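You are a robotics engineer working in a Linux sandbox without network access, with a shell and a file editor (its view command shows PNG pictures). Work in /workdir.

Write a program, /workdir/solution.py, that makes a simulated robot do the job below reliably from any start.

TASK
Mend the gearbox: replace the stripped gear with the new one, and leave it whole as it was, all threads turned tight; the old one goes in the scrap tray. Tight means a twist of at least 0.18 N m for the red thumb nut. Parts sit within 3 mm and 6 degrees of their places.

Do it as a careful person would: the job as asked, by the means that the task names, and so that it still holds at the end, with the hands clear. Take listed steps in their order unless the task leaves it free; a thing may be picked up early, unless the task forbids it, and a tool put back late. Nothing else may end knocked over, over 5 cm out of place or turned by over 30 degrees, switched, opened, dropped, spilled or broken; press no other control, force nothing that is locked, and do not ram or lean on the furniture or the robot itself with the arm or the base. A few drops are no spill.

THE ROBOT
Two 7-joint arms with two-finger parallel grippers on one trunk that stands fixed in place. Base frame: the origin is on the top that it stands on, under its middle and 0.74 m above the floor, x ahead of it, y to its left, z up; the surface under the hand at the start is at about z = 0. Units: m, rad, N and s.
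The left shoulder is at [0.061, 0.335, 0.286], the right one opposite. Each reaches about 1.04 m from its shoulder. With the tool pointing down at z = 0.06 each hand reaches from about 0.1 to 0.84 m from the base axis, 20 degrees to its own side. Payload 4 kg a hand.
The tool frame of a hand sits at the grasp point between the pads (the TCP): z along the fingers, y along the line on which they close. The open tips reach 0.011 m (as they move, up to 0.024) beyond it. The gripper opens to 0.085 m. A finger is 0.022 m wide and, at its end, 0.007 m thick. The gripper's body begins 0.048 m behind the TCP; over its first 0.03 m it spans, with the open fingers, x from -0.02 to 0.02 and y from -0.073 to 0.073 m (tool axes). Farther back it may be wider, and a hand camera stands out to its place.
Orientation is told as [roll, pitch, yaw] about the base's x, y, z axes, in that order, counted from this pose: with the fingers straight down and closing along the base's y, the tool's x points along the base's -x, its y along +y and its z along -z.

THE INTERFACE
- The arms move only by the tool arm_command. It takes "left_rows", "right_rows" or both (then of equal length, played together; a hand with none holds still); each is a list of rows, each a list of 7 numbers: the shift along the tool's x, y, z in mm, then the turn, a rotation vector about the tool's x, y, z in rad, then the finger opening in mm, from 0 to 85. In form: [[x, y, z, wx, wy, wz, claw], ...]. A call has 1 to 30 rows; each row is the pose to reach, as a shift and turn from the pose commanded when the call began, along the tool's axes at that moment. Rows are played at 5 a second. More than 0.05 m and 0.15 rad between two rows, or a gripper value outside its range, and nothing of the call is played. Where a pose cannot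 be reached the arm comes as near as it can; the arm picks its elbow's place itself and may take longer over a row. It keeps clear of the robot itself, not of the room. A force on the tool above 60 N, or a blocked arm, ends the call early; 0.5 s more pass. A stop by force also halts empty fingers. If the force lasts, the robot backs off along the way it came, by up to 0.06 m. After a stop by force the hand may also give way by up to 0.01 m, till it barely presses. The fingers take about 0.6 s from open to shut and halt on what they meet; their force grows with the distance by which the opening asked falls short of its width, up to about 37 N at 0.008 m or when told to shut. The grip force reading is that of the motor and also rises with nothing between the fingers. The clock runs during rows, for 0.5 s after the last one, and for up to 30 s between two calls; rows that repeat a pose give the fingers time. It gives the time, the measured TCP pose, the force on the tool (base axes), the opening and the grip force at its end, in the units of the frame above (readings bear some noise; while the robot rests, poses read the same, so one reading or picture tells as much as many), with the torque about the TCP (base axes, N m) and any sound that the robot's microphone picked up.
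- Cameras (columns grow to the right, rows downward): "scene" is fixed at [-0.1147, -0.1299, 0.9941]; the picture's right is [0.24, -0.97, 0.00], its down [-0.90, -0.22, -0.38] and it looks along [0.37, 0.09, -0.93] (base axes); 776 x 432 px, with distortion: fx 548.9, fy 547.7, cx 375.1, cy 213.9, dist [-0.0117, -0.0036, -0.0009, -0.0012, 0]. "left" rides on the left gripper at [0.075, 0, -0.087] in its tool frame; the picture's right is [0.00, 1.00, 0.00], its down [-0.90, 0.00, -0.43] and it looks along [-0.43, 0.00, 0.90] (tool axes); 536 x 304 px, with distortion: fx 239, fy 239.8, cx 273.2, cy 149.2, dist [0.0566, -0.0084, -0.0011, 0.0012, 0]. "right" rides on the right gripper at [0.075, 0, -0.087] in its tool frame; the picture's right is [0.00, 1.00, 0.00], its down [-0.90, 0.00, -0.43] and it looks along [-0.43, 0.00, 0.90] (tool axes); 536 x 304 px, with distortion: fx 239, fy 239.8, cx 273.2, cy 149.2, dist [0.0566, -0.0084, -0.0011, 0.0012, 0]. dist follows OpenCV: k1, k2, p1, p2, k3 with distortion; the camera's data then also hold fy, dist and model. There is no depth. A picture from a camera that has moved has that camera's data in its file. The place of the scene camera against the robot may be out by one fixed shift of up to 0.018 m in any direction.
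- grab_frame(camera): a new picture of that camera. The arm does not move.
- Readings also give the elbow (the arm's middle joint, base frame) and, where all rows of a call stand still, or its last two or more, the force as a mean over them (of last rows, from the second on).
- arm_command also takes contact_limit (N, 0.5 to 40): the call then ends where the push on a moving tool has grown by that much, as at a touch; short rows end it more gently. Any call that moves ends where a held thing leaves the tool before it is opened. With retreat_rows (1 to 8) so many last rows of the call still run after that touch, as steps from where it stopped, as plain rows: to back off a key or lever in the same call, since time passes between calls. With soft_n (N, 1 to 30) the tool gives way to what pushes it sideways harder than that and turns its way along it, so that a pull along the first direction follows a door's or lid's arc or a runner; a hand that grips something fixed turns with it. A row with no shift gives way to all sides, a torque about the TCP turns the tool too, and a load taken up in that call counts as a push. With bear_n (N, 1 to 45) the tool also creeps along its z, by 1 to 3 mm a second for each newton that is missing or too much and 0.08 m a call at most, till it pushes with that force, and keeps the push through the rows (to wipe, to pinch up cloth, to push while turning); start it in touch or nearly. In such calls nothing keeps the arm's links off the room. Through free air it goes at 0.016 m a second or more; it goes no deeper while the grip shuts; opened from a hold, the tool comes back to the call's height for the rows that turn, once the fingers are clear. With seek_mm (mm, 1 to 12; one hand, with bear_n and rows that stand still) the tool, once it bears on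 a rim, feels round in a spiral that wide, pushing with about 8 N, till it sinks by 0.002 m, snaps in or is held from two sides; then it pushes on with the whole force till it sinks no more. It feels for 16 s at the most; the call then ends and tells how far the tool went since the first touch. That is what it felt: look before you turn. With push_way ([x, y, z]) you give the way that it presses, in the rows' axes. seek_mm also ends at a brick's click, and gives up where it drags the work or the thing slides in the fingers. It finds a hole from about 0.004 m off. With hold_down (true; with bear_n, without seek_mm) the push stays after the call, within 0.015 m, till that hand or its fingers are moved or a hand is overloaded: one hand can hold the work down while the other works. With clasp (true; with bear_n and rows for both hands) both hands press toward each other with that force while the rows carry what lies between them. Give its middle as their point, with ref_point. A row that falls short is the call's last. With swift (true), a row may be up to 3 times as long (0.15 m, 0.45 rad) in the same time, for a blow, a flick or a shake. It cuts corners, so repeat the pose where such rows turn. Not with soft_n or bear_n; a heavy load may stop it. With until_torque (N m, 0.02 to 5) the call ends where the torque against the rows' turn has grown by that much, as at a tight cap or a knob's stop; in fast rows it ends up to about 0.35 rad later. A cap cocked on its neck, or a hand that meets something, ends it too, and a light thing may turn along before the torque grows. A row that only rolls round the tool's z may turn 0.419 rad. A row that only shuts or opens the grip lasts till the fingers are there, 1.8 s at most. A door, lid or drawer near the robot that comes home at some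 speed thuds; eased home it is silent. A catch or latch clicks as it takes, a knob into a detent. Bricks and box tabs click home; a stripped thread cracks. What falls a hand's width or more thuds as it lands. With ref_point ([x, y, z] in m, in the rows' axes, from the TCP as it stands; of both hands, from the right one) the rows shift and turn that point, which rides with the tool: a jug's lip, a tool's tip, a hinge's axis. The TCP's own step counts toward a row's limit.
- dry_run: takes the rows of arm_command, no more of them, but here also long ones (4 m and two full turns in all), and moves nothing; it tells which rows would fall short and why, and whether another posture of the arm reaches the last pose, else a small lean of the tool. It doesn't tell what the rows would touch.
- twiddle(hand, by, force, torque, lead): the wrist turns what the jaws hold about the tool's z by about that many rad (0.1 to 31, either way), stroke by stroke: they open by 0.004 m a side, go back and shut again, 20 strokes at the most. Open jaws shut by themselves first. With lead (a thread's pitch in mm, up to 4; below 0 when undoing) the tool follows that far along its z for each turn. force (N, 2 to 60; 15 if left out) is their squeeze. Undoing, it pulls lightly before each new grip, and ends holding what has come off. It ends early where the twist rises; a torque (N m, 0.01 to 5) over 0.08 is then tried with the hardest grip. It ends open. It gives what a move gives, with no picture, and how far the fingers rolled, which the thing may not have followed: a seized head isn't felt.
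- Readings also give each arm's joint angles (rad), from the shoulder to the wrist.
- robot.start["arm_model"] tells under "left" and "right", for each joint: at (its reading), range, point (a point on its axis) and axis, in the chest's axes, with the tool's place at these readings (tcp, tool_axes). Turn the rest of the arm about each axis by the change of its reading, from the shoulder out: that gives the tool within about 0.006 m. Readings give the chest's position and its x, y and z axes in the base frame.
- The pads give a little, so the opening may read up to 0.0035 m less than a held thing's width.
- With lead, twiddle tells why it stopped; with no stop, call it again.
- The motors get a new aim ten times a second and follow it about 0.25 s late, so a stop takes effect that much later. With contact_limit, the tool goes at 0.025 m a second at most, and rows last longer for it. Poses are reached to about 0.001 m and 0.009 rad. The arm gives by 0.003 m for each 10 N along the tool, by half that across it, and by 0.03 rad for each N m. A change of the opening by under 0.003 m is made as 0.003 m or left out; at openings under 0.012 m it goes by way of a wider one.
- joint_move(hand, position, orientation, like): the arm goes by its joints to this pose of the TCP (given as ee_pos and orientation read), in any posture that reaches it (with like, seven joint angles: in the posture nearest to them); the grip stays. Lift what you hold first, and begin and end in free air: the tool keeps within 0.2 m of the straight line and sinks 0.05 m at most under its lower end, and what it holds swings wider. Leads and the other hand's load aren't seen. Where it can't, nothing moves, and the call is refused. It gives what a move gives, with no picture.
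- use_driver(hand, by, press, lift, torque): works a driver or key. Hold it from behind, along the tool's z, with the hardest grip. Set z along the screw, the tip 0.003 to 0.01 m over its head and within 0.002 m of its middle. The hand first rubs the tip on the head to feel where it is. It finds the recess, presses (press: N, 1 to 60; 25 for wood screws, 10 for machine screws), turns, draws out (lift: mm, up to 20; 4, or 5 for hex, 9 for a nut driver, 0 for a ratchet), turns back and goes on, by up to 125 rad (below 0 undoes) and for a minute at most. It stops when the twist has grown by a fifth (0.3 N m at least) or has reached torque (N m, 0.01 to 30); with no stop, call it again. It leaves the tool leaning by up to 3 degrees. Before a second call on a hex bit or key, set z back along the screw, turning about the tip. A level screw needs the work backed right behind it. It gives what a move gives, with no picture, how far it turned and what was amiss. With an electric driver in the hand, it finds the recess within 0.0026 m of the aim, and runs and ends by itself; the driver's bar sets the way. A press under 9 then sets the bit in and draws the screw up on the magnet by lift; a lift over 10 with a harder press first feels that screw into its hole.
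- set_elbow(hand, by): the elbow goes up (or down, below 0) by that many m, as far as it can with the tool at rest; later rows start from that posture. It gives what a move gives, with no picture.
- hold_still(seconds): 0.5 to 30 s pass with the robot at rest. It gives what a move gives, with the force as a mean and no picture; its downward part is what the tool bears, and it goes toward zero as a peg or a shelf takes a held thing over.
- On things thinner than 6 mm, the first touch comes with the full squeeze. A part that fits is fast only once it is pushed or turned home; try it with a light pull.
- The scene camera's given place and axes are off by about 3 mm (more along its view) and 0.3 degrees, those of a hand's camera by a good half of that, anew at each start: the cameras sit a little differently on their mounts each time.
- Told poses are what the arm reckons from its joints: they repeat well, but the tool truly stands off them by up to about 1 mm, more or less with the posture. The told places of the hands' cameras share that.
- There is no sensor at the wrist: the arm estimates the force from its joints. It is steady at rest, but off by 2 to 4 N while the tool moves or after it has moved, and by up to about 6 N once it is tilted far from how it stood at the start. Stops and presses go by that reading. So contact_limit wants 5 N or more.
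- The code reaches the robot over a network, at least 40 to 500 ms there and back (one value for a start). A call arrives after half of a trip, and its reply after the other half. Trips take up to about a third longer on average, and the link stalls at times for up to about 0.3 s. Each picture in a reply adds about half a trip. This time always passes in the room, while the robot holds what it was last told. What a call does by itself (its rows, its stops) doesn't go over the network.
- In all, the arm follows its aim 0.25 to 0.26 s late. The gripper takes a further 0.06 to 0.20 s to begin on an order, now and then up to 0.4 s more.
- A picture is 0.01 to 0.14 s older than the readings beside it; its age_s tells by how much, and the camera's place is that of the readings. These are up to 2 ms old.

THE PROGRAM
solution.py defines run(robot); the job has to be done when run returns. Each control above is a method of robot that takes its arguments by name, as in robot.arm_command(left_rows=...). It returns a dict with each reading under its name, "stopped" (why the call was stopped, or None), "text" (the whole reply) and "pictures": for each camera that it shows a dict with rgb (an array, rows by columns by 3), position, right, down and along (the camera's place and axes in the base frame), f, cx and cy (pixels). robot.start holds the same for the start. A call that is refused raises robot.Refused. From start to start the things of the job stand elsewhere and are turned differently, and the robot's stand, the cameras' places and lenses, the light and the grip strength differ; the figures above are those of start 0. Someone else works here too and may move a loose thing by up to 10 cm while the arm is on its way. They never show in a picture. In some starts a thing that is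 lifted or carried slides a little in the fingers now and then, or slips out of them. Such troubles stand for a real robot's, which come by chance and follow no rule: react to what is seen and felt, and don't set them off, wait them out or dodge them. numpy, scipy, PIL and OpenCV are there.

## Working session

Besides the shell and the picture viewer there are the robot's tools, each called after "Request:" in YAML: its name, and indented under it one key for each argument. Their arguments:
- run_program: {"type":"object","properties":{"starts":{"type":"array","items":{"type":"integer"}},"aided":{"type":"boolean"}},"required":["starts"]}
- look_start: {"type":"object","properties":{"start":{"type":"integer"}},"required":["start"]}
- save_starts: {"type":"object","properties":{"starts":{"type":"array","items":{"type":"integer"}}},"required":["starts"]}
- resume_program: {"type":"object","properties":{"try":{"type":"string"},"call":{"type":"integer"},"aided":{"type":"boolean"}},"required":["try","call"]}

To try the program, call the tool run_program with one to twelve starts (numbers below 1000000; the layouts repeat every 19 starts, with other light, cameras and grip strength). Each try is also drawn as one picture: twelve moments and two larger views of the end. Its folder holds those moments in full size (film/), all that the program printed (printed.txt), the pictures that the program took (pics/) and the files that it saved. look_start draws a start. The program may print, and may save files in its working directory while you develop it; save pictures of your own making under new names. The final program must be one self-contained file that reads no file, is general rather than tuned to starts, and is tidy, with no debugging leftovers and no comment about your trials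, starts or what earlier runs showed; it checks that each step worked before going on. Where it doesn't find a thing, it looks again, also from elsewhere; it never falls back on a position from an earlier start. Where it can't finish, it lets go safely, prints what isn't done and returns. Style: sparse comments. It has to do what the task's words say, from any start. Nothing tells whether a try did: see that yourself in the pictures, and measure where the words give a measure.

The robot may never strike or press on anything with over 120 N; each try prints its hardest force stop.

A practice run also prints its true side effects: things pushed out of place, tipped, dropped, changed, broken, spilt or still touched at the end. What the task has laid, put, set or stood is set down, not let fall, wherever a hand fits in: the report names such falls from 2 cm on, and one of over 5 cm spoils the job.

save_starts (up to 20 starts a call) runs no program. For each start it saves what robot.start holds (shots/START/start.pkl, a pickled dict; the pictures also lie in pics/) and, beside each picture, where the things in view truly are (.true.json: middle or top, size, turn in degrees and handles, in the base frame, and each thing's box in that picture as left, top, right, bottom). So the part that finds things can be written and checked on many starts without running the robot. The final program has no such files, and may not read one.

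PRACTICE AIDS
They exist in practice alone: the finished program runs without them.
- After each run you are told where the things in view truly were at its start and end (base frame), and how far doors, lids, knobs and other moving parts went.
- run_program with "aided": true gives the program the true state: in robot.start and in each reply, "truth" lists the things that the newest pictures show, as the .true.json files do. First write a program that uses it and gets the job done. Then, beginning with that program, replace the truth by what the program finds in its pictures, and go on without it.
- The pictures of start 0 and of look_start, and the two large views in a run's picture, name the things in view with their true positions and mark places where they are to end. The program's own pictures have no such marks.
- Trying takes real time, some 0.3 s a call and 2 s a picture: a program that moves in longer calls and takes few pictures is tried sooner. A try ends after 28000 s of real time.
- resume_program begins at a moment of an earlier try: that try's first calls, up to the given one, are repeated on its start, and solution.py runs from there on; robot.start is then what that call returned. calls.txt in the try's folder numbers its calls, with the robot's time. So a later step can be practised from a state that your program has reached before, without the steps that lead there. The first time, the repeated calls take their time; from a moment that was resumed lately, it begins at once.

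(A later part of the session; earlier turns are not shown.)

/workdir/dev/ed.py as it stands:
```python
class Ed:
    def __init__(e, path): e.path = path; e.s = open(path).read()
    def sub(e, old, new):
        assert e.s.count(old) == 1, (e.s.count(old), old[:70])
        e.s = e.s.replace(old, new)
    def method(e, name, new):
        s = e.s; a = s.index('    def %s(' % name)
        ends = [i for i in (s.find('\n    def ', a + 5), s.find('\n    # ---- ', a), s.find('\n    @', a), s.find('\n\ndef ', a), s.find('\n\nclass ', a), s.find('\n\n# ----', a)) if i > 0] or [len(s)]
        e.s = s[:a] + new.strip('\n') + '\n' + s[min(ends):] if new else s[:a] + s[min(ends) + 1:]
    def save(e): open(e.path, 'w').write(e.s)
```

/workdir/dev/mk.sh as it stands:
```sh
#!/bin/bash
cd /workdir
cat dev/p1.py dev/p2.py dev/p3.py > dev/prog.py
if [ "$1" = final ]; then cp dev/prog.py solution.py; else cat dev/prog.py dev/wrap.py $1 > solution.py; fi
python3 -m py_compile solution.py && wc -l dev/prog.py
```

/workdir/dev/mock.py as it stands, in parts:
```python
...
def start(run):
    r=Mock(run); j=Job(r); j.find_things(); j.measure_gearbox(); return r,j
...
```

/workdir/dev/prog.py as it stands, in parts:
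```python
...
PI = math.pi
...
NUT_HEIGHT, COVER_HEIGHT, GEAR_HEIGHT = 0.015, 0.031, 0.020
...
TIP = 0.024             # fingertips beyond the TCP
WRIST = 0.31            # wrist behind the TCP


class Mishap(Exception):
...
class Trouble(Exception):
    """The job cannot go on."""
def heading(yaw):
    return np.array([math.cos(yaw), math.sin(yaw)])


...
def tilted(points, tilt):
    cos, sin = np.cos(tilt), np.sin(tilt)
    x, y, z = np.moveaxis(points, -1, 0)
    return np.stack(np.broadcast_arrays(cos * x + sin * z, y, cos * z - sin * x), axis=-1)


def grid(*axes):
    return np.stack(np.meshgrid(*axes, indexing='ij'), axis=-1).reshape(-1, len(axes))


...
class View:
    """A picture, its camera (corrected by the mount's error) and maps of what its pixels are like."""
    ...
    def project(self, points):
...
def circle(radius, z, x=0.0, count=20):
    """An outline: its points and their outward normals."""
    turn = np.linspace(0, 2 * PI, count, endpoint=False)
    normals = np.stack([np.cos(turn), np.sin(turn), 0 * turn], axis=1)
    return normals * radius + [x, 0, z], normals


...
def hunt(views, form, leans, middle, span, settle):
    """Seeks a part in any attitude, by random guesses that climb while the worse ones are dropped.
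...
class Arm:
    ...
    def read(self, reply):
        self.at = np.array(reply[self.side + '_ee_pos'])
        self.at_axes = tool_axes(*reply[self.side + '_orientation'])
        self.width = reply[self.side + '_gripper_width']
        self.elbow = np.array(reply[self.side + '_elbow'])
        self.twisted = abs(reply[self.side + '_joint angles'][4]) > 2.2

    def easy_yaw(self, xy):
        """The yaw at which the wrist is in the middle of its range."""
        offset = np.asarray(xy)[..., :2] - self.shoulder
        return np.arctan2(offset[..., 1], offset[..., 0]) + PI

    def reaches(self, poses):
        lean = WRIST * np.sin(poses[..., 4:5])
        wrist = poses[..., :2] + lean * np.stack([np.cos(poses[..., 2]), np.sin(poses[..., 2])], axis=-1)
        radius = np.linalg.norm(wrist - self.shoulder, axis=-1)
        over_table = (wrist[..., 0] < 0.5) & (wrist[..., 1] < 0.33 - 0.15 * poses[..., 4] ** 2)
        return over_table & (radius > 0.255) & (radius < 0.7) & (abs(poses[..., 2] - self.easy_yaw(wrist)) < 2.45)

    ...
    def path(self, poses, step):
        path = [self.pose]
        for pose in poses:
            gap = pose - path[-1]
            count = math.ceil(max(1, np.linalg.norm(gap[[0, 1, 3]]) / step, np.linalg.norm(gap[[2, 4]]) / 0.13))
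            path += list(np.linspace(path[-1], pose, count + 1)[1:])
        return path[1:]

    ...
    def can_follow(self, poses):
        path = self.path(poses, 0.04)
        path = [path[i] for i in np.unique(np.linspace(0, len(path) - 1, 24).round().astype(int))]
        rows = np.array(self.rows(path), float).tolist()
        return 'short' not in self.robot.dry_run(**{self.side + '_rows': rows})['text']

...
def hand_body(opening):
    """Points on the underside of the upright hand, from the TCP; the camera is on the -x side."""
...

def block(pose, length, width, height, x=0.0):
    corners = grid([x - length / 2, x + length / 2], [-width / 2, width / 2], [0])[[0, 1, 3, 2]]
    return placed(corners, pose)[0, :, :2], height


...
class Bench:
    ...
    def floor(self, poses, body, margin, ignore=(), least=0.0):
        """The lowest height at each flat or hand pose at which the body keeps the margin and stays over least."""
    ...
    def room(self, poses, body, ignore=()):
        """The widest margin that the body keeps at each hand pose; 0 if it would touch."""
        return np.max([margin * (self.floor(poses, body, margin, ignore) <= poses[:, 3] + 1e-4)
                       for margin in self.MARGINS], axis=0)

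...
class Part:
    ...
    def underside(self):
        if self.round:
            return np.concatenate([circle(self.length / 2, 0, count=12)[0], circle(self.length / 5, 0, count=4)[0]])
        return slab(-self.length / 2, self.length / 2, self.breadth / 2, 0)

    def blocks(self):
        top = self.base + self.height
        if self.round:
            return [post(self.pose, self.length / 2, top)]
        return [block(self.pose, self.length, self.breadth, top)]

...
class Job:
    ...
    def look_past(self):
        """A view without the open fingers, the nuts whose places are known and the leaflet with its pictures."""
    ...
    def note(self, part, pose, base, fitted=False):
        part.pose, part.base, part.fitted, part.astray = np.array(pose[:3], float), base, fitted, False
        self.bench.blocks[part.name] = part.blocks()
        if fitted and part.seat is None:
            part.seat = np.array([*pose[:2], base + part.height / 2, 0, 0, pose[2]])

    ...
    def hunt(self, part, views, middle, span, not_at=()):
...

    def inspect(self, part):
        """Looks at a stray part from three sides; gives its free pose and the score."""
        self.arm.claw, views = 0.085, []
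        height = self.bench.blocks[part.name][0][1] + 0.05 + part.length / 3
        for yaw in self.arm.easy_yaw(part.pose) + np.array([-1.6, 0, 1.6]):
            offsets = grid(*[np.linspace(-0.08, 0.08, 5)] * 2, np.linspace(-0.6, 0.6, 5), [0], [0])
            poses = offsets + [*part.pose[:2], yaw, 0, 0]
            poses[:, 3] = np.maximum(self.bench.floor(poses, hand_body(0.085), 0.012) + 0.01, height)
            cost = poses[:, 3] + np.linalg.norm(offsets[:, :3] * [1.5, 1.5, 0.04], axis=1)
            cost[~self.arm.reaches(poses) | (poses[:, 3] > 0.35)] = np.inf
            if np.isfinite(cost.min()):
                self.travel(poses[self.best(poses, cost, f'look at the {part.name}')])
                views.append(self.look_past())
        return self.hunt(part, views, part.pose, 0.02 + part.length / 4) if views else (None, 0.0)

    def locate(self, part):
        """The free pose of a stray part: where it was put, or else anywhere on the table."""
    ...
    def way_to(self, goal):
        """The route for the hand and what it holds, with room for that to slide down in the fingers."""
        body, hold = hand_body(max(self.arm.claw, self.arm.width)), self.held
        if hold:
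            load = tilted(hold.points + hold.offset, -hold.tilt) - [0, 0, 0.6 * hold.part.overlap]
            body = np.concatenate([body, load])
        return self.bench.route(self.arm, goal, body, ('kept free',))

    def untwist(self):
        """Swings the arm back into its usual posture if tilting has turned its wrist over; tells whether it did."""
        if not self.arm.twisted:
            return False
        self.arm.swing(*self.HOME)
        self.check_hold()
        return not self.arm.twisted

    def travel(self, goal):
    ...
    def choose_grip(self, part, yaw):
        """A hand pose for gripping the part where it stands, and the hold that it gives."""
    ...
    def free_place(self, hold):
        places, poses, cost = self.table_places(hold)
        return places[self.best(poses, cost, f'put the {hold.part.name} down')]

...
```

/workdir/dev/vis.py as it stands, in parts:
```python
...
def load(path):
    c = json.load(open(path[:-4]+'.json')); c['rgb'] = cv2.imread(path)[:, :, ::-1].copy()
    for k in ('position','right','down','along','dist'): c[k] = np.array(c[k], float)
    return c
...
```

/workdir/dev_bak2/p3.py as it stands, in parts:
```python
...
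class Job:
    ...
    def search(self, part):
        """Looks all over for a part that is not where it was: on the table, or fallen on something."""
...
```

```bash
cd /workdir; python3 - <<'E'
import glob,json,re,pickle
L={}
for f in glob.glob('runs/0*_start*/log.txt'):
    s=int(re.search(r'start(\d+)',f)[1]); t=open(f).read()
    g=re.search(r'fit pale z 0.0070 \[([^\]]*)\]',t); y=re.search(r'fit yellow z [\d.]+ \[([^\]]*)\]',t); l=re.search(r'fit table z [\d.]+ \[([^\]]*)\]',t)
    if g and y and l and int(f[5:8])>=20: L.setdefault(s%19,[]).append((f[5:-8],g[1],y[1],l[1]))
for k in sorted(L): print(k,*sorted(L[k])[-1],sep=' | ')
E
grep -h "not where it was" runs/0[2-4]*/printed.txt | sort | uniq -c; ls -d runs/0[2-4]*_start* | wc -l
```

```text
0 | 039_start0 | 0.112 0.122 0.    |  0.1887 -0.2213 -1.7099 |  0.318  -0.132  -0.2605
1 | 038_start1 |  0.09  -0.242  0.    |  0.198  -0.3027  1.676  |  0.344  -0.21    0.1042
2 | 041_start2 |  0.261 -0.118  0.    |  0.2073 -0.272  -0.0508 |  0.336  -0.168  -0.1824
3 | 041_start3 |  0.226 -0.083  0.    |  0.026  -0.1893  0.9988 |  0.294  -0.062   0.1129
4 | 033_start4 | 0.263 0.208 0.    |  0.2247 -0.2333  0.1354 |  0.368  -0.148  -0.1998
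5 | 042_start5 | 0.223 0.017 0.    |  0.0447 -0.1693 -1.3882 |  0.314  -0.164   0.0695
6 | 041_start6 | 0.219 0.13  0.    |  0.246  -0.284   1.3882 |  0.36   -0.136   0.0434
7 | 042_start7 | 0.107 0.108 0.    |  0.03   -0.184   1.3374 | 0.228  0.04   0.1737
8 | 039_start8 | 0.06  0.122 0.    |  0.1567 -0.22   -0.0169 |  0.282  -0.096  -0.0868
9 | 041_start9 | 0.137 0.169 0.    |  0.0607 -0.2013  1.5575 |  0.264 -0.022  0.139
10 | 039_start10 | 0.165 0.139 0.    |  0.178  -0.2907 -1.676  |  0.292 -0.182 -0.139
11 | 042_start11 | 0.261 0.121 0.    |  0.006  -0.1987 -1.3713 |  0.208  -0.154  -0.0347
12 | 044_start202 | 0.071 0.171 0.    |  0.0007 -0.1547  0.9142 |  0.21   -0.142   0.0261
13 | 042_start13 | 0.263 0.06  0.    |  0.206  -0.2947 -0.491  |  0.358  -0.16   -0.2345
14 | 042_start14 |  0.105 -0.056  0.    |  0.21   -0.28    0.5417 |  0.326  -0.192   0.0608
15 | 021_start15 |  0.29  -0.165  0.    |  0.208  -0.27    0.1016 |  0.344  -0.124  -0.0695
16 | 038_start16 | 0.161 0.065 0.    |  0.1993 -0.304   1.4051 |  0.346  -0.04   -0.3127
17 | 041_start17 |  0.111 -0.027  0.    |  0.174  -0.2787  1.676  |  0.356  -0.054  -0.3213
18 | 042_start18 | 0.128 0.111 0.    |  0.0687 -0.14   -1.0496 |  0.342  -0.13    0.1824
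      2 the cover is not where it was; trying again
      3 the new gear is not where it was; trying again
99
```

```bash
cd /workdir; python3 - <<'E'
import sys; sys.path.insert(0,'dev')
from ed import Ed
e=Ed('dev/p2.py')
e.sub('''def block(pose, length''','''def in_view(point, poses):
    """Whether the hand's camera has the point in its picture, clear of the open fingers, at each hand pose."""
    way = point - poses[:, [0, 1, 3]]
    way = Rotation.from_euler('z', -poses[:, 2:3]).apply(way) - CAMERA
    down, right, depth = (tilted(way, CAMERA_TILT) * [1, 1, -1]).T
    return (abs(down) < 0.45 * depth) & (abs(right) < np.where(down < 0, 0.8, 0.2) * depth)


def block(pose, length''')
e.save()
e=Ed('dev/p1.py')
e.sub("""WRIST = 0.31            # wrist behind the TCP
""","""WRIST = 0.31            # wrist behind the TCP
CAMERA, CAMERA_TILT = (-0.075, 0, 0.087), 0.445
""")
e.save()
e=Ed('dev/p3.py')
e.method('inspect','''
    def inspect(self, part):
        """Looks at a stray part from three sides; gives its free pose and the score."""
        self.arm.claw, views = 0.085, []
        top = self.bench.blocks[part.name][0][1]
        offsets = grid(*[np.linspace(-0.2, 0.2, 11)] * 2, np.linspace(-0.6, 0.6, 5), [0, 0.04], [0])
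        for yaw in self.arm.easy_yaw(part.pose) + np.array([-1.6, 0, 1.6]):
            poses = offsets + [*part.pose[:2], yaw, top + 0.05 + part.length / 3, 0]
            poses[:, 3] = np.maximum(self.bench.floor(poses, hand_body(0.085), 0.012) + 0.01, poses[:, 3])
            cost = poses[:, 3] + np.linalg.norm(offsets[:, :3] * [1.5, 1.5, 0.04], axis=1)
            usable = self.arm.reaches(poses) & (poses[:, 3] < 0.35) & in_view([*part.pose[:2], top / 2], poses)
            if (i := self.cheapest(poses, np.where(usable, cost, np.inf))) is not None:
                self.travel(poses[i])
                views.append(self.look_past())
        return self.hunt(part, views, part.pose, 0.02 + part.length / 4) if views else (None, 0.0)
''')
e.method('best','''
    def cheapest(self, poses, cost):
        """Which is the cheapest of the hand poses that the arm can get to, if any."""
        tried = []
        for i in np.argsort(cost):
            if len(tried) > 25 or not np.isfinite(cost[i]):
                break
            if all(np.linalg.norm((poses[i] - pose) * [15, 15, 1, 0, 3]) > 0.25 for pose in tried):
                if self.arm.can_follow([*self.way_to(poses[i]), poses[i]]):
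                    return i
                tried.append(poses[i])
        return self.cheapest(poses, cost) if tried and self.untwist() else None

    def best(self, poses, cost, what):
        if (i := self.cheapest(poses, cost)) is None:
            raise Trouble(f'there is no room to {what}')
        return i
''')
e.save()
E
dev/mk.sh; python3 - <<'E'
import sys; sys.path.insert(0,'/workdir/dev')
from prog import *
from vis import load
import json,glob
# check in_view against a real picture's camera
pic=load('/workdir/runs/044_start202/pics/010_left.png'); v=View(pic)
pose=np.array([[0.2,0.07,PI/2,0.33,0]])
P=grid(np.linspace(-0.2,0.6,41),np.linspace(-0.3,0.6,46),[0])
ok=np.array([in_view(p,pose)[0] for p in P]); u,w=v.project(P[ok])
im=pic['rgb'][...,::-1].copy()
for a,b in zip(u,w): cv2.circle(im,(int(a),int(b)),1,(0,0,255),-1)
cv2.imwrite('/workdir/pics/m.png',im); print(u.min(),u.max(),w.min(),w.max())
E
```

```text
1544 dev/prog.py
78.283745 468.46817 49.3289 257.96225
```

View /workdir/pics/m.png

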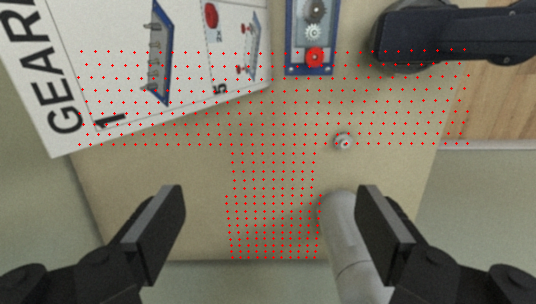

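```bash
cd /workdir; cat > dev/t18.py <<'E'
import sys,copy,os; sys.path.insert(0,'dev')
os.environ['OMP_NUM_THREADS']='1'; os.environ['OPENBLAS_NUM_THREADS']='1'
from mock import *
cv2.setNumThreads(1)
RUNS='039_start0 038_start1 041_start2 041_start3 033_start4 042_start5 041_start6 042_start7 039_start8 041_start9 039_start10 042_start11 044_start202 042_start13 042_start14 043_start205 038_start16 041_start17 042_start18'.split()
def prepared(run):
    r,j=start('runs/'+run)
    place=j.free_place(j.cover.hold(0,0.009)); j.bench.blocks['kept free']=[block(place,0.16,0.09,COVER_HEIGHT)]
    for nut in j.nuts:
        del j.bench.blocks[nut.name]; j.note(nut,j.free_place(nut.hold()),0.0)
    del j.bench.blocks['kept free']; del j.bench.blocks['cover']
    j.note(j.cover,j.free_place(j.cover.hold(0,0.009)),0.0)
    return r,j
def check(j,part,xy):
    home=part.pose.copy(); place=np.array([*xy,home[2]])
    if xy[0]<-0.055 or j.bench.floor(place[None],part.underside(),0.01,(part.name,))[0]>0: return None
    j.note(part,place,0.0)
    top=part.height; n=0
    offsets = grid(*[np.linspace(-0.2, 0.2, 11)] * 2, np.linspace(-0.6, 0.6, 5), [0, 0.04], [0])
    for yaw in j.arm.easy_yaw(part.pose) + np.array([-1.6, 0, 1.6]):
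        poses = offsets + [*part.pose[:2], yaw, top + 0.05 + part.length / 3, 0]
        poses[:, 3] = np.maximum(j.bench.floor(poses, hand_body(0.085), 0.012) + 0.01, poses[:, 3])
        n+=(j.arm.reaches(poses) & (poses[:, 3] < 0.35) & in_view([*part.pose[:2], top / 2], poses)).any()
    j.cheapest=lambda poses,cost: int(np.argmin(cost)) if np.isfinite(cost.min()) else None
    try:
        pose,hold=j.choose_grip(part,None); room=j.bench.room(pose[None],hand_body(part.opening),(part.name,))[0]; res=(n,room,pose[4])
    except Trouble: res=(n,-1,0)
    j.note(part,home,0.0)
    return res
def one(k):
    r,j=prepared(RUNS[k]); out=[]
    for part in [j.new_gear,j.cover,*j.nuts]:
        bad=[];count=0;steep=0
        for d in 0.05,0.09:
            for a in np.arange(12)*PI/6:
                xy=part.pose[:2]+d*heading(a); res=check(j,part,xy)
                if res is None: continue
                count+=1; steep+=abs(res[2])>0.45
                if res[0]<2 or res[1]<=0: bad.append('(%.2f,%.2f) v%d r%g t%.2f'%(*xy,*res))
        out.append('%2d %-10s at %s free %d steep %d bad %d %s'%(k,part.name,part.pose[:2],count,steep,len(bad),' '.join(bad)))
    return '\n'.join(out)
if __name__=='__main__':
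    from multiprocessing import Pool
    with Pool(2) as p:
        for t in p.imap(one,[int(a) for a in sys.argv[1:]] or range(19)): print(t,flush=True)
E
timeout 570 python3 dev/t18.py > /tmp/o.txt 2>&1; grep -v "steep 0 bad 0" /tmp/o.txt | cut -c1-260; wc -l /tmp/o.txt
```

```text
 0 new gear   at [0.112 0.122] free 21 steep 2 bad 1 (0.03,0.08) v3 r0 t0.00
 5 cover      at [ 0.235 -0.1  ] free 3 steep 0 bad 1 (0.26,-0.14) v3 r0 t0.00
 7 new gear   at [0.107 0.108] free 12 steep 3 bad 0 
 8 new gear   at [0.06  0.122] free 18 steep 3 bad 3 (0.02,0.10) v3 r0 t-0.13 (0.03,0.08) v3 r0 t0.00 (0.06,0.07) v3 r0 t0.00
 9 new gear   at [0.137 0.169] free 19 steep 3 bad 0 
 9 first nut  at [0.16 0.08] free 12 steep 1 bad 0 
11 first nut  at [ 0.13  -0.175] free 9 steep 1 bad 0 
12 new gear   at [0.071 0.171] free 23 steep 6 bad 1 (0.03,0.09) v3 r0 t-0.13
12 cover      at [0.28 0.17] free 16 steep 0 bad 2 (0.24,0.15) v3 r0 t0.00 (0.32,0.15) v3 r0 t0.00
12 first nut  at [ 0.13  -0.175] free 8 steep 2 bad 0 
12 second nut at [ 0.145 -0.22 ] free 8 steep 1 bad 0 
16 new gear   at [0.161 0.065] free 11 steep 1 bad 0 
18 new gear   at [0.128 0.111] free 16 steep 1 bad 1 (0.05,0.07) v3 r0 t0.00
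18 second nut at [ 0.16 -0.19] free 8 steep 1 bad 0 
76 /tmp/o.txt
```

```bash
cd /workdir; ls; ls dev; wc -l dev/p1.py dev/p2.py dev/p3.py; cat dev/mk.sh; cat dev/res.py; cat dev/mock.py
```

```text
__pycache__
dev
dev_bak1
dev_bak2
dev_bak3
dev_bak4
pics
runs
shots
solution.py
start0
base.py
c.sh
cheat.py
crop.py
data.py
drop.py
e1.py
e10.py
e11.py
e12.py
e13.py
e14.py
e15.py
e16.py
e2.py
e3.py
e4.py
e5.py
e6.py
e7.py
e8.py
e9.py
ed.py
h.sh
m1.py
m2.py
meas.py
mk.sh
mock.py
mont.py
p1.py
p2.py
p3.py
pic.py
prog.py
res.py
s.sh
stat.py
t1.py
t10.py
t11.py
t12.py
t13.py
t14.py
t15.py
t16.py
t17.py
t18.py
t2.py
t3.py
t4.py
t5.py
t6.py
t7.py
t8.py
t9.py
tight.py
vis.py
wrap.py
  400 dev/p1.py
  285 dev/p2.py
  859 dev/p3.py
 1544 total
#!/bin/bash
cd /workdir
cat dev/p1.py dev/p2.py dev/p3.py > dev/prog.py
if [ "$1" = final ]; then cp dev/prog.py solution.py; else cat dev/prog.py dev/wrap.py $1 > solution.py; fi
python3 -m py_compile solution.py && wc -l dev/prog.py


# ---- development only: goes on from a saved hunt
def _resume(robot, run, k):
    d = _pickle.load(open('/workdir/runs/%s/hunt%02d.pkl' % (run, k), 'rb'))
    j = Job(robot); j.bench.blocks, j.mount, j.tint = d['blocks'], d['mount'], d['tint']
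    for p, (n, pose, astray) in zip(j.parts, d['parts']):
        p.pose, p.astray = pose, astray
        if p.name in d['blocks'] and not astray: p.base = d['blocks'][p.name][0][1] - p.height
    def pose_of(c): return np.array([*c.mean(axis=0), bearing(c[3] - c[0])])
    j.box, j.tray = pose_of(d['blocks']['gearbox'][0][0]), pose_of(d['blocks']['tray'][0][0])
    j.studs = np.array([o.mean(axis=0) for o, h in d['blocks']['studs']])
    c = d['blocks']['leaflet'][0][0]; way = (c[3] - c[0]) / np.linalg.norm(c[3] - c[0])
    face = grid(np.linspace(0, 1, 20), np.linspace(-0.5, 0.5, 20))[:, [0, 1, 0]]
    j.leaflet = placed(face * [LEAFLET_LEAN, LEAFLET_WIDTH, LEAFLET_HEIGHT], [*((c[0] + c[1]) / 2 + 0.004 * way), bearing(way)])[0]
    w = _pickle.load(open('/workdir/runs/%s/hunt01.pkl' % run, 'rb'))
    j.views = [View(p, j.mount, j.tint) for p, m in w['views']]
    a = j.arm; easy = a.easy_yaw(a.at); a.yaw = easy + wrap(bearing(-a.axes[:, 0]) - easy)
    return j, [p for p in j.parts if p.name == d['part']][0]
_ODDS = {}
def _run(robot):
    j, part = _resume(robot, *_FROM)
    part.astray = True
    def step():
        if part.astray: raise Mishap('resumed')
    try: j.insist('test', step); print('stood up', part.pose)
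    except Exception as error: print('FAILED', repr(error))
import sys,glob,time; sys.path.insert(0,'dev')
from vis import load
from prog import *
np.set_printoptions(suppress=True,precision=3,linewidth=200)
class Mock:
    class Refused(Exception): pass
    def __init__(s,run):
        s.p=np.array([0.2,0.06,0.38]); s.R=tool_axes(0,0,PI/2); s.w=0.085; s.grip=0.0256
        s.pics=[load(f) for f in sorted(glob.glob(run+'/pics/*left.png'))[1:10]]; s.n=0; s.start=s.reply()
    def reply(s):
        o=Rotation.from_matrix(s.R@np.diag([-1.,1,-1])).as_euler('xyz')
        return {k+'_'+n:v for k in('left','right') for n,v in dict(ee_pos=s.p.copy(),orientation=o,gripper_width=s.w,elbow=[0.2,0.1,0.6]).items()}|dict({'left_joint angles':[0]*7,'right_joint angles':[0]*7},stopped=None,text='')
    def arm_command(s,left_rows=None,right_rows=None,**o):
        r=np.array(left_rows or right_rows); assert len(r)<=30 and (0<=r[:,6]).all() and (r[:,6]<=85.001).all()
        d=np.diff(np.vstack([np.zeros(7),r]),axis=0); assert np.linalg.norm(d[:,:3],axis=1).max()<50
        if left_rows:
            s.p=s.p+s.R@r[-1,:3]/1000; s.R=s.R@Rotation.from_rotvec(r[-1,3:6]).as_matrix(); s.w=max(r[-1,6]/1000,s.grip)
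        return s.reply()
    def set_elbow(s,**k): return s.reply()
    def dry_run(s,**k): return dict(text='ok')
    def joint_move(s,hand,position,orientation,like):
        d=s.reply(); d[hand+'_ee_pos']=position; d[hand+'_orientation']=orientation
        if hand=='left': s.p=np.array(position); s.R=tool_axes(*orientation)
        return d
    def grab_frame(s,camera):
        s.n+=1; return dict(pictures={'left':s.pics[min(s.n-1,len(s.pics)-1)]})
def start(run):
    r=Mock(run); j=Job(r); j.find_things(); j.measure_gearbox(); return r,j
if __name__=='__main__':
    import copy
    r,j=start('runs/'+sys.argv[1]); blocks=copy.deepcopy(j.bench.blocks)
    put=j.put_down
    def put2(place,base): print('     put at',place,'offset',j.held.offset,'then',j.held.then.pose,j.held.then.last_tilt); put(place,base)
    j.put_down=put2
    ch=j.choose_handhold
    def ch2(part,pose,*a): h=ch(part,pose,*a); r.grip=h.opening-0.014 if h.opening>0.03 else 0; print('  hold',h.pose,'open',h.opening,'last',h.last_tilt,'cost %.2f'%h.cost); return h
    j.choose_handhold=ch2
    for part in (j.nuts[0],j.new_gear,j.cover):
        for lean in part.leans:
            j.bench.blocks=copy.deepcopy(blocks); r.grip=0
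            pose=np.array([*eval(sys.argv[2]),0,*Rotation.from_euler('ZX',[float(sys.argv[3]),lean]).as_rotvec()]); pose[2]=-posed(part.solid,pose)[0,:,2].min()
            j.note_astray(part,posed(part.solid,pose)[0]); t=time.time(); print(part.name,'lean %.2f'%lean)
            try: j.work_on(part,pose)
            except Trouble as e: print('  TROUBLE',e); j.held=None
            print('     %.1fs'%(time.time()-t))
    j.locate(j.cover)
```

```bash
cd /workdir; cat dev/p2.py
```

```text
# ---------------------------------------------------------------- moving

def up(height):
    return np.array([0, 0, 0, height, 0])


def tool_axes(roll, pitch, yaw):
    return Rotation.from_euler('xyz', [roll, pitch, yaw]).as_matrix() @ np.diag([-1.0, 1.0, -1.0])


class Arm:
    """One arm. Rows count from the commanded pose, so that pose is tracked here."""

    def __init__(self, robot, side):
        self.robot, self.side = robot, side
        self.sign = 1 if side == 'left' else -1
        self.shoulder = np.array([0.06, 0.335 * self.sign])
        self.yaw = self.tilt = 0.0
        self.read(robot.start)
        self.claw = min(self.width, 0.085)
        self.aim, self.axes, self.doubt = self.at, self.at_axes, 1.0

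    @property
    def pose(self):
        return np.array([*self.aim[:2], self.yaw, self.aim[2], self.tilt])

    def read(self, reply):
        self.at = np.array(reply[self.side + '_ee_pos'])
        self.at_axes = tool_axes(*reply[self.side + '_orientation'])
        self.width = reply[self.side + '_gripper_width']
        self.elbow = np.array(reply[self.side + '_elbow'])
        self.twisted = abs(reply[self.side + '_joint angles'][4]) > 2.2

    def easy_yaw(self, xy):
        """The yaw at which the wrist is in the middle of its range."""
        offset = np.asarray(xy)[..., :2] - self.shoulder
        return np.arctan2(offset[..., 1], offset[..., 0]) + PI

    def reaches(self, poses):
        lean = WRIST * np.sin(poses[..., 4:5])
        wrist = poses[..., :2] + lean * np.stack([np.cos(poses[..., 2]), np.sin(poses[..., 2])], axis=-1)
        radius = np.linalg.norm(wrist - self.shoulder, axis=-1)
        over_table = (wrist[..., 0] < 0.5) & (wrist[..., 1] < 0.33 - 0.15 * poses[..., 4] ** 2)
        return over_table & (radius > 0.255) & (radius < 0.7) & (abs(poses[..., 2] - self.easy_yaw(wrist)) < 2.45)

    def easiest(self, poses):
        """The same hand poses, with the yaw counted from the middle of the wrist's range."""
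        easy = self.easy_yaw(poses)
        return np.column_stack([poses[:, :2], easy + wrap(poses[:, 2] - easy), poses[:, 3:]])

    def play(self, rows, gripping=False, **options):
        """Plays rows; tells whether they ran to their end. gripping: the hand is held by something fixed."""
        rows = np.array(rows, float)
        reply = self.robot.arm_command(**{self.side + '_rows': rows.tolist()}, **options)
        self.aim = self.aim + self.axes @ rows[-1, :3] / 1000
        self.axes = self.axes @ Rotation.from_rotvec(rows[-1, 3:6]).as_matrix()
        self.read(reply)
        short = not gripping and 'bear_n' not in options and np.linalg.norm(self.at - self.aim) > 0.005
        if reply['stopped'] or short or 'bear_n' in options:
            trust, self.doubt = 1.0, 4.0
        elif gripping:
            trust = 0.0
        else:
            trust = self.doubt / (self.doubt + 1)
            self.doubt = trust + 0.06
        self.aim = self.aim + trust * (self.at - self.aim)
        error = Rotation.from_matrix(self.at_axes @ self.axes.T).as_rotvec()
        self.axes = Rotation.from_rotvec(trust * error).as_matrix() @ self.axes
        self.yaw += wrap(bearing(-self.axes[:, 0]) - self.yaw)
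        return not (reply['stopped'] or short)

    def path(self, poses, step):
        path = [self.pose]
        for pose in poses:
            gap = pose - path[-1]
            count = math.ceil(max(1, np.linalg.norm(gap[[0, 1, 3]]) / step, np.linalg.norm(gap[[2, 4]]) / 0.13))
            path += list(np.linspace(path[-1], pose, count + 1)[1:])
        return path[1:]

    def rows(self, path):
        return [[*(self.axes.T @ (pose[[0, 1, 3]] - self.aim) * 1000),
                 *Rotation.from_matrix(self.axes.T @ tool_axes(0, pose[4], pose[2])).as_rotvec(), self.claw * 1000]
                for pose in path]

    def move(self, *poses, step=0.035, **options):
        path = self.path(poses, step)
        for first in range(0, len(path), 22):
            part = path[first:first + 22]
            done = self.play(self.rows(part), **options)
            self.tilt = part[-1][4] if done else round(math.asin(self.axes[2, 0]) / 0.065) * 0.065
            if not done:
                return False
        return True

    def raise_elbow(self):
        """Tilting the hand swings the elbow sideways, towards the wall or the leaflet; this brings it back up."""
        outward = (self.at - WRIST * self.at_axes[:, 2])[:2] - self.shoulder
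        swing = (self.elbow[:2] - self.shoulder) @ heading(bearing(outward) + PI / 2)
        if not -0.1 < swing < (0.1 if self.elbow[1] < 0.24 else 0.025):
            self.read(self.robot.set_elbow(hand=self.side, by=0.3))

    def can_follow(self, poses):
        path = self.path(poses, 0.04)
        path = [path[i] for i in np.unique(np.linspace(0, len(path) - 1, 24).round().astype(int))]
        rows = np.array(self.rows(path), float).tolist()
        return 'short' not in self.robot.dry_run(**{self.side + '_rows': rows})['text']

    def height(self, z):
        return self.pose + up(z - self.aim[2])

    def drawn_back(self, distance):
        return self.pose + distance * np.array([*(math.sin(self.tilt) * heading(self.yaw)), 0, math.cos(self.tilt), 0])

    def grip(self, claw, gripping=False):
        self.claw = claw
        self.play([[0, 0, 0, 0, 0, 0, claw * 1000]] * 2, gripping)

    def roll(self, angle, rate=0.4, lead=0.0, about=(0.0, 0.0), **options):
        """Turns about the tool's z (above 0: clockwise from above) through the point about, following a thread."""
        count = math.ceil(abs(angle) / rate)
        rows = [[0, 0, 0, 0, 0, 0, self.claw * 1000]]
        for turn in np.linspace(0, angle, count + 1)[1:]:
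            shift = np.array([*about, 0]) - Rotation.from_rotvec([0, 0, turn]).apply([*about, 0])
            rows.append([*(shift[:2] * 1000), lead * 1000 * turn / (2 * PI), 0, 0, turn, self.claw * 1000])
        return self.play(rows, **options)

    def swivel(self, axes, point):
        """Turns the hand to the given tool axes about a point in the room."""
        turn = Rotation.from_matrix(self.axes.T @ axes).as_rotvec()
        point = self.axes.T @ (point - self.aim) * 1000
        turns = np.linspace(0 * turn, turn, math.ceil(np.linalg.norm(turn) / 0.06) + 1)
        self.play([[*(point - Rotation.from_rotvec(each).apply(point)), *each, self.claw * 1000] for each in turns])
        self.raise_elbow()

    def lower(self, z, past=0.0, limit=8):
        """Goes straight down to z, or up to past beyond it, until it touches; tells how far over z it ended."""
        goal, stopped_at = self.height(z - past), []
        while not self.move(goal, step=0.003, contact_limit=limit):
            stopped_at.append(self.at[2])
            if self.at[2] < z + 0.0015 or len(stopped_at) > 5 or (
                    len(stopped_at) > 1 and stopped_at[-2] - stopped_at[-1] < 0.001):
                break
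        return self.at[2] - z

    def press(self, force, **options):
        self.play([[0, 0, 0, 0, 0, 0, self.claw * 1000]] * 3, bear_n=force, **options)

    def comes_up(self):
        """A light pull on what is gripped: tells whether it is loose, and eases off again if it is not."""
        before = self.at[2]
        self.play([[0, 0, -mm, 0, 0, 0, self.claw * 1000] for mm in (2.5, 5, 5)], gripping=True)
        if self.at[2] - before > 0.0025:
            return True
        self.play([[0, 0, 5, 0, 0, 0, self.claw * 1000]], gripping=True)
        return False

    def swing(self, x, y, yaw, z):
        """Goes high over the table to a pose, with the elbow up."""
        inward = self.aim[:2] - self.shoulder
        inward *= min(1, 0.4 / np.linalg.norm(inward))
        self.move(self.height(max(self.aim[2], 0.33)), np.array([*(self.shoulder + inward), self.yaw, z, 0]))
        easy = self.easy_yaw([x, y])
        like = [self.sign * (PI - easy), 0.2, 0, 1.5, 0, 1.45, self.sign * (easy - yaw)]
        try:
            self.read(self.robot.joint_move(hand=self.side, position=[x, y, z], orientation=[0, 0, yaw],
                                            like=[float(q) for q in like]))
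            self.aim, self.axes, self.doubt, self.tilt = self.at, self.at_axes, 1.0, 0.0
            self.yaw = yaw + wrap(bearing(-self.axes[:, 0]) - yaw)
        except self.robot.Refused:
            self.move(np.array([x, y, yaw, z, 0]))
        if np.linalg.norm(self.at - [x, y, z]) > 0.03:
            raise Trouble(f'the {self.side} arm cannot get into position')


# ---------------------------------------------------------------- keeping clear

def slab(x0, x1, half_width, z, spacing=0.011):
    counts = [math.ceil(size / spacing) + 1 for size in (x1 - x0, 2 * half_width)]
    return grid(np.linspace(x0, x1, counts[0]), np.linspace(-half_width, half_width, counts[1]), [z])


def hand_body(opening):
    """Points on the underside of the upright hand, from the TCP; the camera is on the -x side."""
    half = opening / 2
    return np.concatenate([
        slab(-0.011, 0.011, half + 0.008, -TIP), slab(-0.012, 0.012, half + 0.018, 0.006),
        slab(-0.019, 0.019, half + 0.034, 0.017, 0.014), slab(-0.02, 0.02, 0.064 + opening / 9, 0.04, 0.014),
        slab(-0.095, -0.05, 0.022, 0.066, 0.015), slab(0.045, 0.065, 0.02, 0.1, 0.02),
        slab(-0.085, -0.05, 0.047, 0.14, 0.025), circle(0.055, WRIST + 0.03, count=12)[0],
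        *[circle(0.047, z, count=12)[0] for z in (0.078, 0.13, 0.18, 0.23, 0.28)]])


def in_view(point, poses):
    """Whether the hand's camera has the point in its picture, clear of the open fingers, at each hand pose."""
    way = point - poses[:, [0, 1, 3]]
    way = Rotation.from_euler('z', -poses[:, 2:3]).apply(way) - CAMERA
    down, right, depth = (tilted(way, CAMERA_TILT) * [1, 1, -1]).T
    return (abs(down) < 0.45 * depth) & (abs(right) < np.where(down < 0, 0.8, 0.2) * depth)


def block(pose, length, width, height, x=0.0):
    corners = grid([x - length / 2, x + length / 2], [-width / 2, width / 2], [0])[[0, 1, 3, 2]]
    return placed(corners, pose)[0, :, :2], height


def post(xy, radius, height):
    return circle(radius, 0)[0][:, :2] + xy[:2], height


def heap(points):
    return cv2.convexHull(points[:, :2].astype(np.float32))[:, 0], float(points[:, 2].max())


class Bench:
    """What stands on the table, as named lists of (outline, height)."""
    CELL, CORNER, CELLS = 0.002, np.array([-0.25, -0.65]), (460, 580)
    MARGINS = (0.002, 0.005, 0.009, 0.014)

    def __init__(self):
        origin = np.zeros(3)
        self.blocks = {'robot': [post(origin, 0.046, 0.09), block(origin, 0.16, 0.056, 0.108),
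                                 block(origin, 0.14, 0.05, 0.6, -0.04),
                                 *[post(np.array([0.06, y]), 0.05, 0.34) for y in (-0.331, 0.331)]]}

    def heights(self, margin, ignore):
        heights = np.zeros(self.CELLS, np.float32)
        blocks = [each for name, some in self.blocks.items() if name not in ignore for each in some]
        for outline, height in sorted(blocks, key=lambda each: each[1]):
            cv2.fillConvexPoly(heights, ((outline - self.CORNER) / self.CELL)[:, ::-1].round().astype(np.int32), height)
        size = 2 * round(margin / self.CELL) + 1
        return cv2.dilate(heights, cv2.getStructuringElement(cv2.MORPH_ELLIPSE, (size, size)))

    def floor(self, poses, body, margin, ignore=(), least=0.0):
        """The lowest height at each flat or hand pose at which the body keeps the margin and stays over least."""
        heights, floors = np.maximum(self.heights(margin, ignore), least), []
        for some in np.array_split(poses, len(poses) // 1000 + 1):
            points = placed(tilted(body, some[:, 4:5]) if some.shape[1] == 5 else body, some)
            cell = ((points[..., :2] - self.CORNER) / self.CELL).round().astype(np.int32)
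            under = heights[np.clip(cell[..., 0], 0, self.CELLS[0] - 1), np.clip(cell[..., 1], 0, self.CELLS[1] - 1)]
            floors.append((under - points[..., 2]).max(axis=1))
        return np.concatenate(floors)

    def room(self, poses, body, ignore=()):
        """The widest margin that the body keeps at each hand pose; 0 if it would touch."""
        return np.max([margin * (self.floor(poses, body, margin, ignore) <= poses[:, 3] + 1e-4)
                       for margin in self.MARGINS], axis=0)

    def route(self, arm, goal, body, ignore=()):
        """Hand poses from over the arm's pose to over the goal: low, yet above any loose thing."""
        start = arm.pose

        def legs(vias, count):
            share = np.linspace(0, 1, count)[None, :, None]
            vias = vias[:, None]
            return np.concatenate([start + (vias - start) * share, (vias + (goal - vias) * share)[:, 1:]], axis=1)

        def profile(paths):
            flat = paths.reshape(-1, 5)
            gaps = [np.linalg.norm((flat - end) * [1, 1, 0.07, 0, 0.07], axis=1) for end in (start, goal)]
            ends, need = np.minimum(*gaps) < 0.02, np.empty(len(flat))
            for some, margin in (ends, 0.002), (~ends, 0.012):
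                need[some] = self.floor(flat[some], body, margin, ignore, COVER_HEIGHT) + 0.008
            need = need.reshape(paths.shape[:2])
            need[:, 0], need[:, -1] = np.maximum(need[:, 0], start[3]), np.maximum(need[:, -1], goal[3])
            highest = np.maximum.accumulate
            return np.minimum(highest(need, axis=1), highest(need[:, ::-1], axis=1)[:, ::-1])

        middle = (start + goal) / 2
        vias = middle[None]
        if np.linalg.norm(goal[:2] - start[:2]) > 0.015:
            others = grid(np.arange(0.05, 0.42, 0.035), np.arange(-0.3, 0.24, 0.035),
                          [start[2], middle[2], goal[2]], [0], np.unique([start[4], middle[4], goal[4]]))
            vias = np.concatenate([vias, others[arm.reaches(others)]])
        paths = legs(vias, 10)
        length = np.linalg.norm(np.diff(paths[..., :2], axis=1), axis=2).sum(axis=1)
        cost = length + 4 * profile(paths).mean(axis=1) + 0.5 * (~arm.reaches(paths)).sum(axis=1)
        cost[0] -= 0.03
        via = vias[[np.argmin(cost)]]
        longest = max(np.linalg.norm((via[0] - end) * [1, 1, 0.16, 0, 0.16]) for end in (start, goal))
        path = legs(via, math.ceil(longest / 0.018) + 1)
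        heights = np.pad(profile(path)[0], 1, 'edge')
        path[0, :, 3] = np.max([heights[:-2], heights[1:-1], heights[2:]], axis=0)
        return path[0]
```

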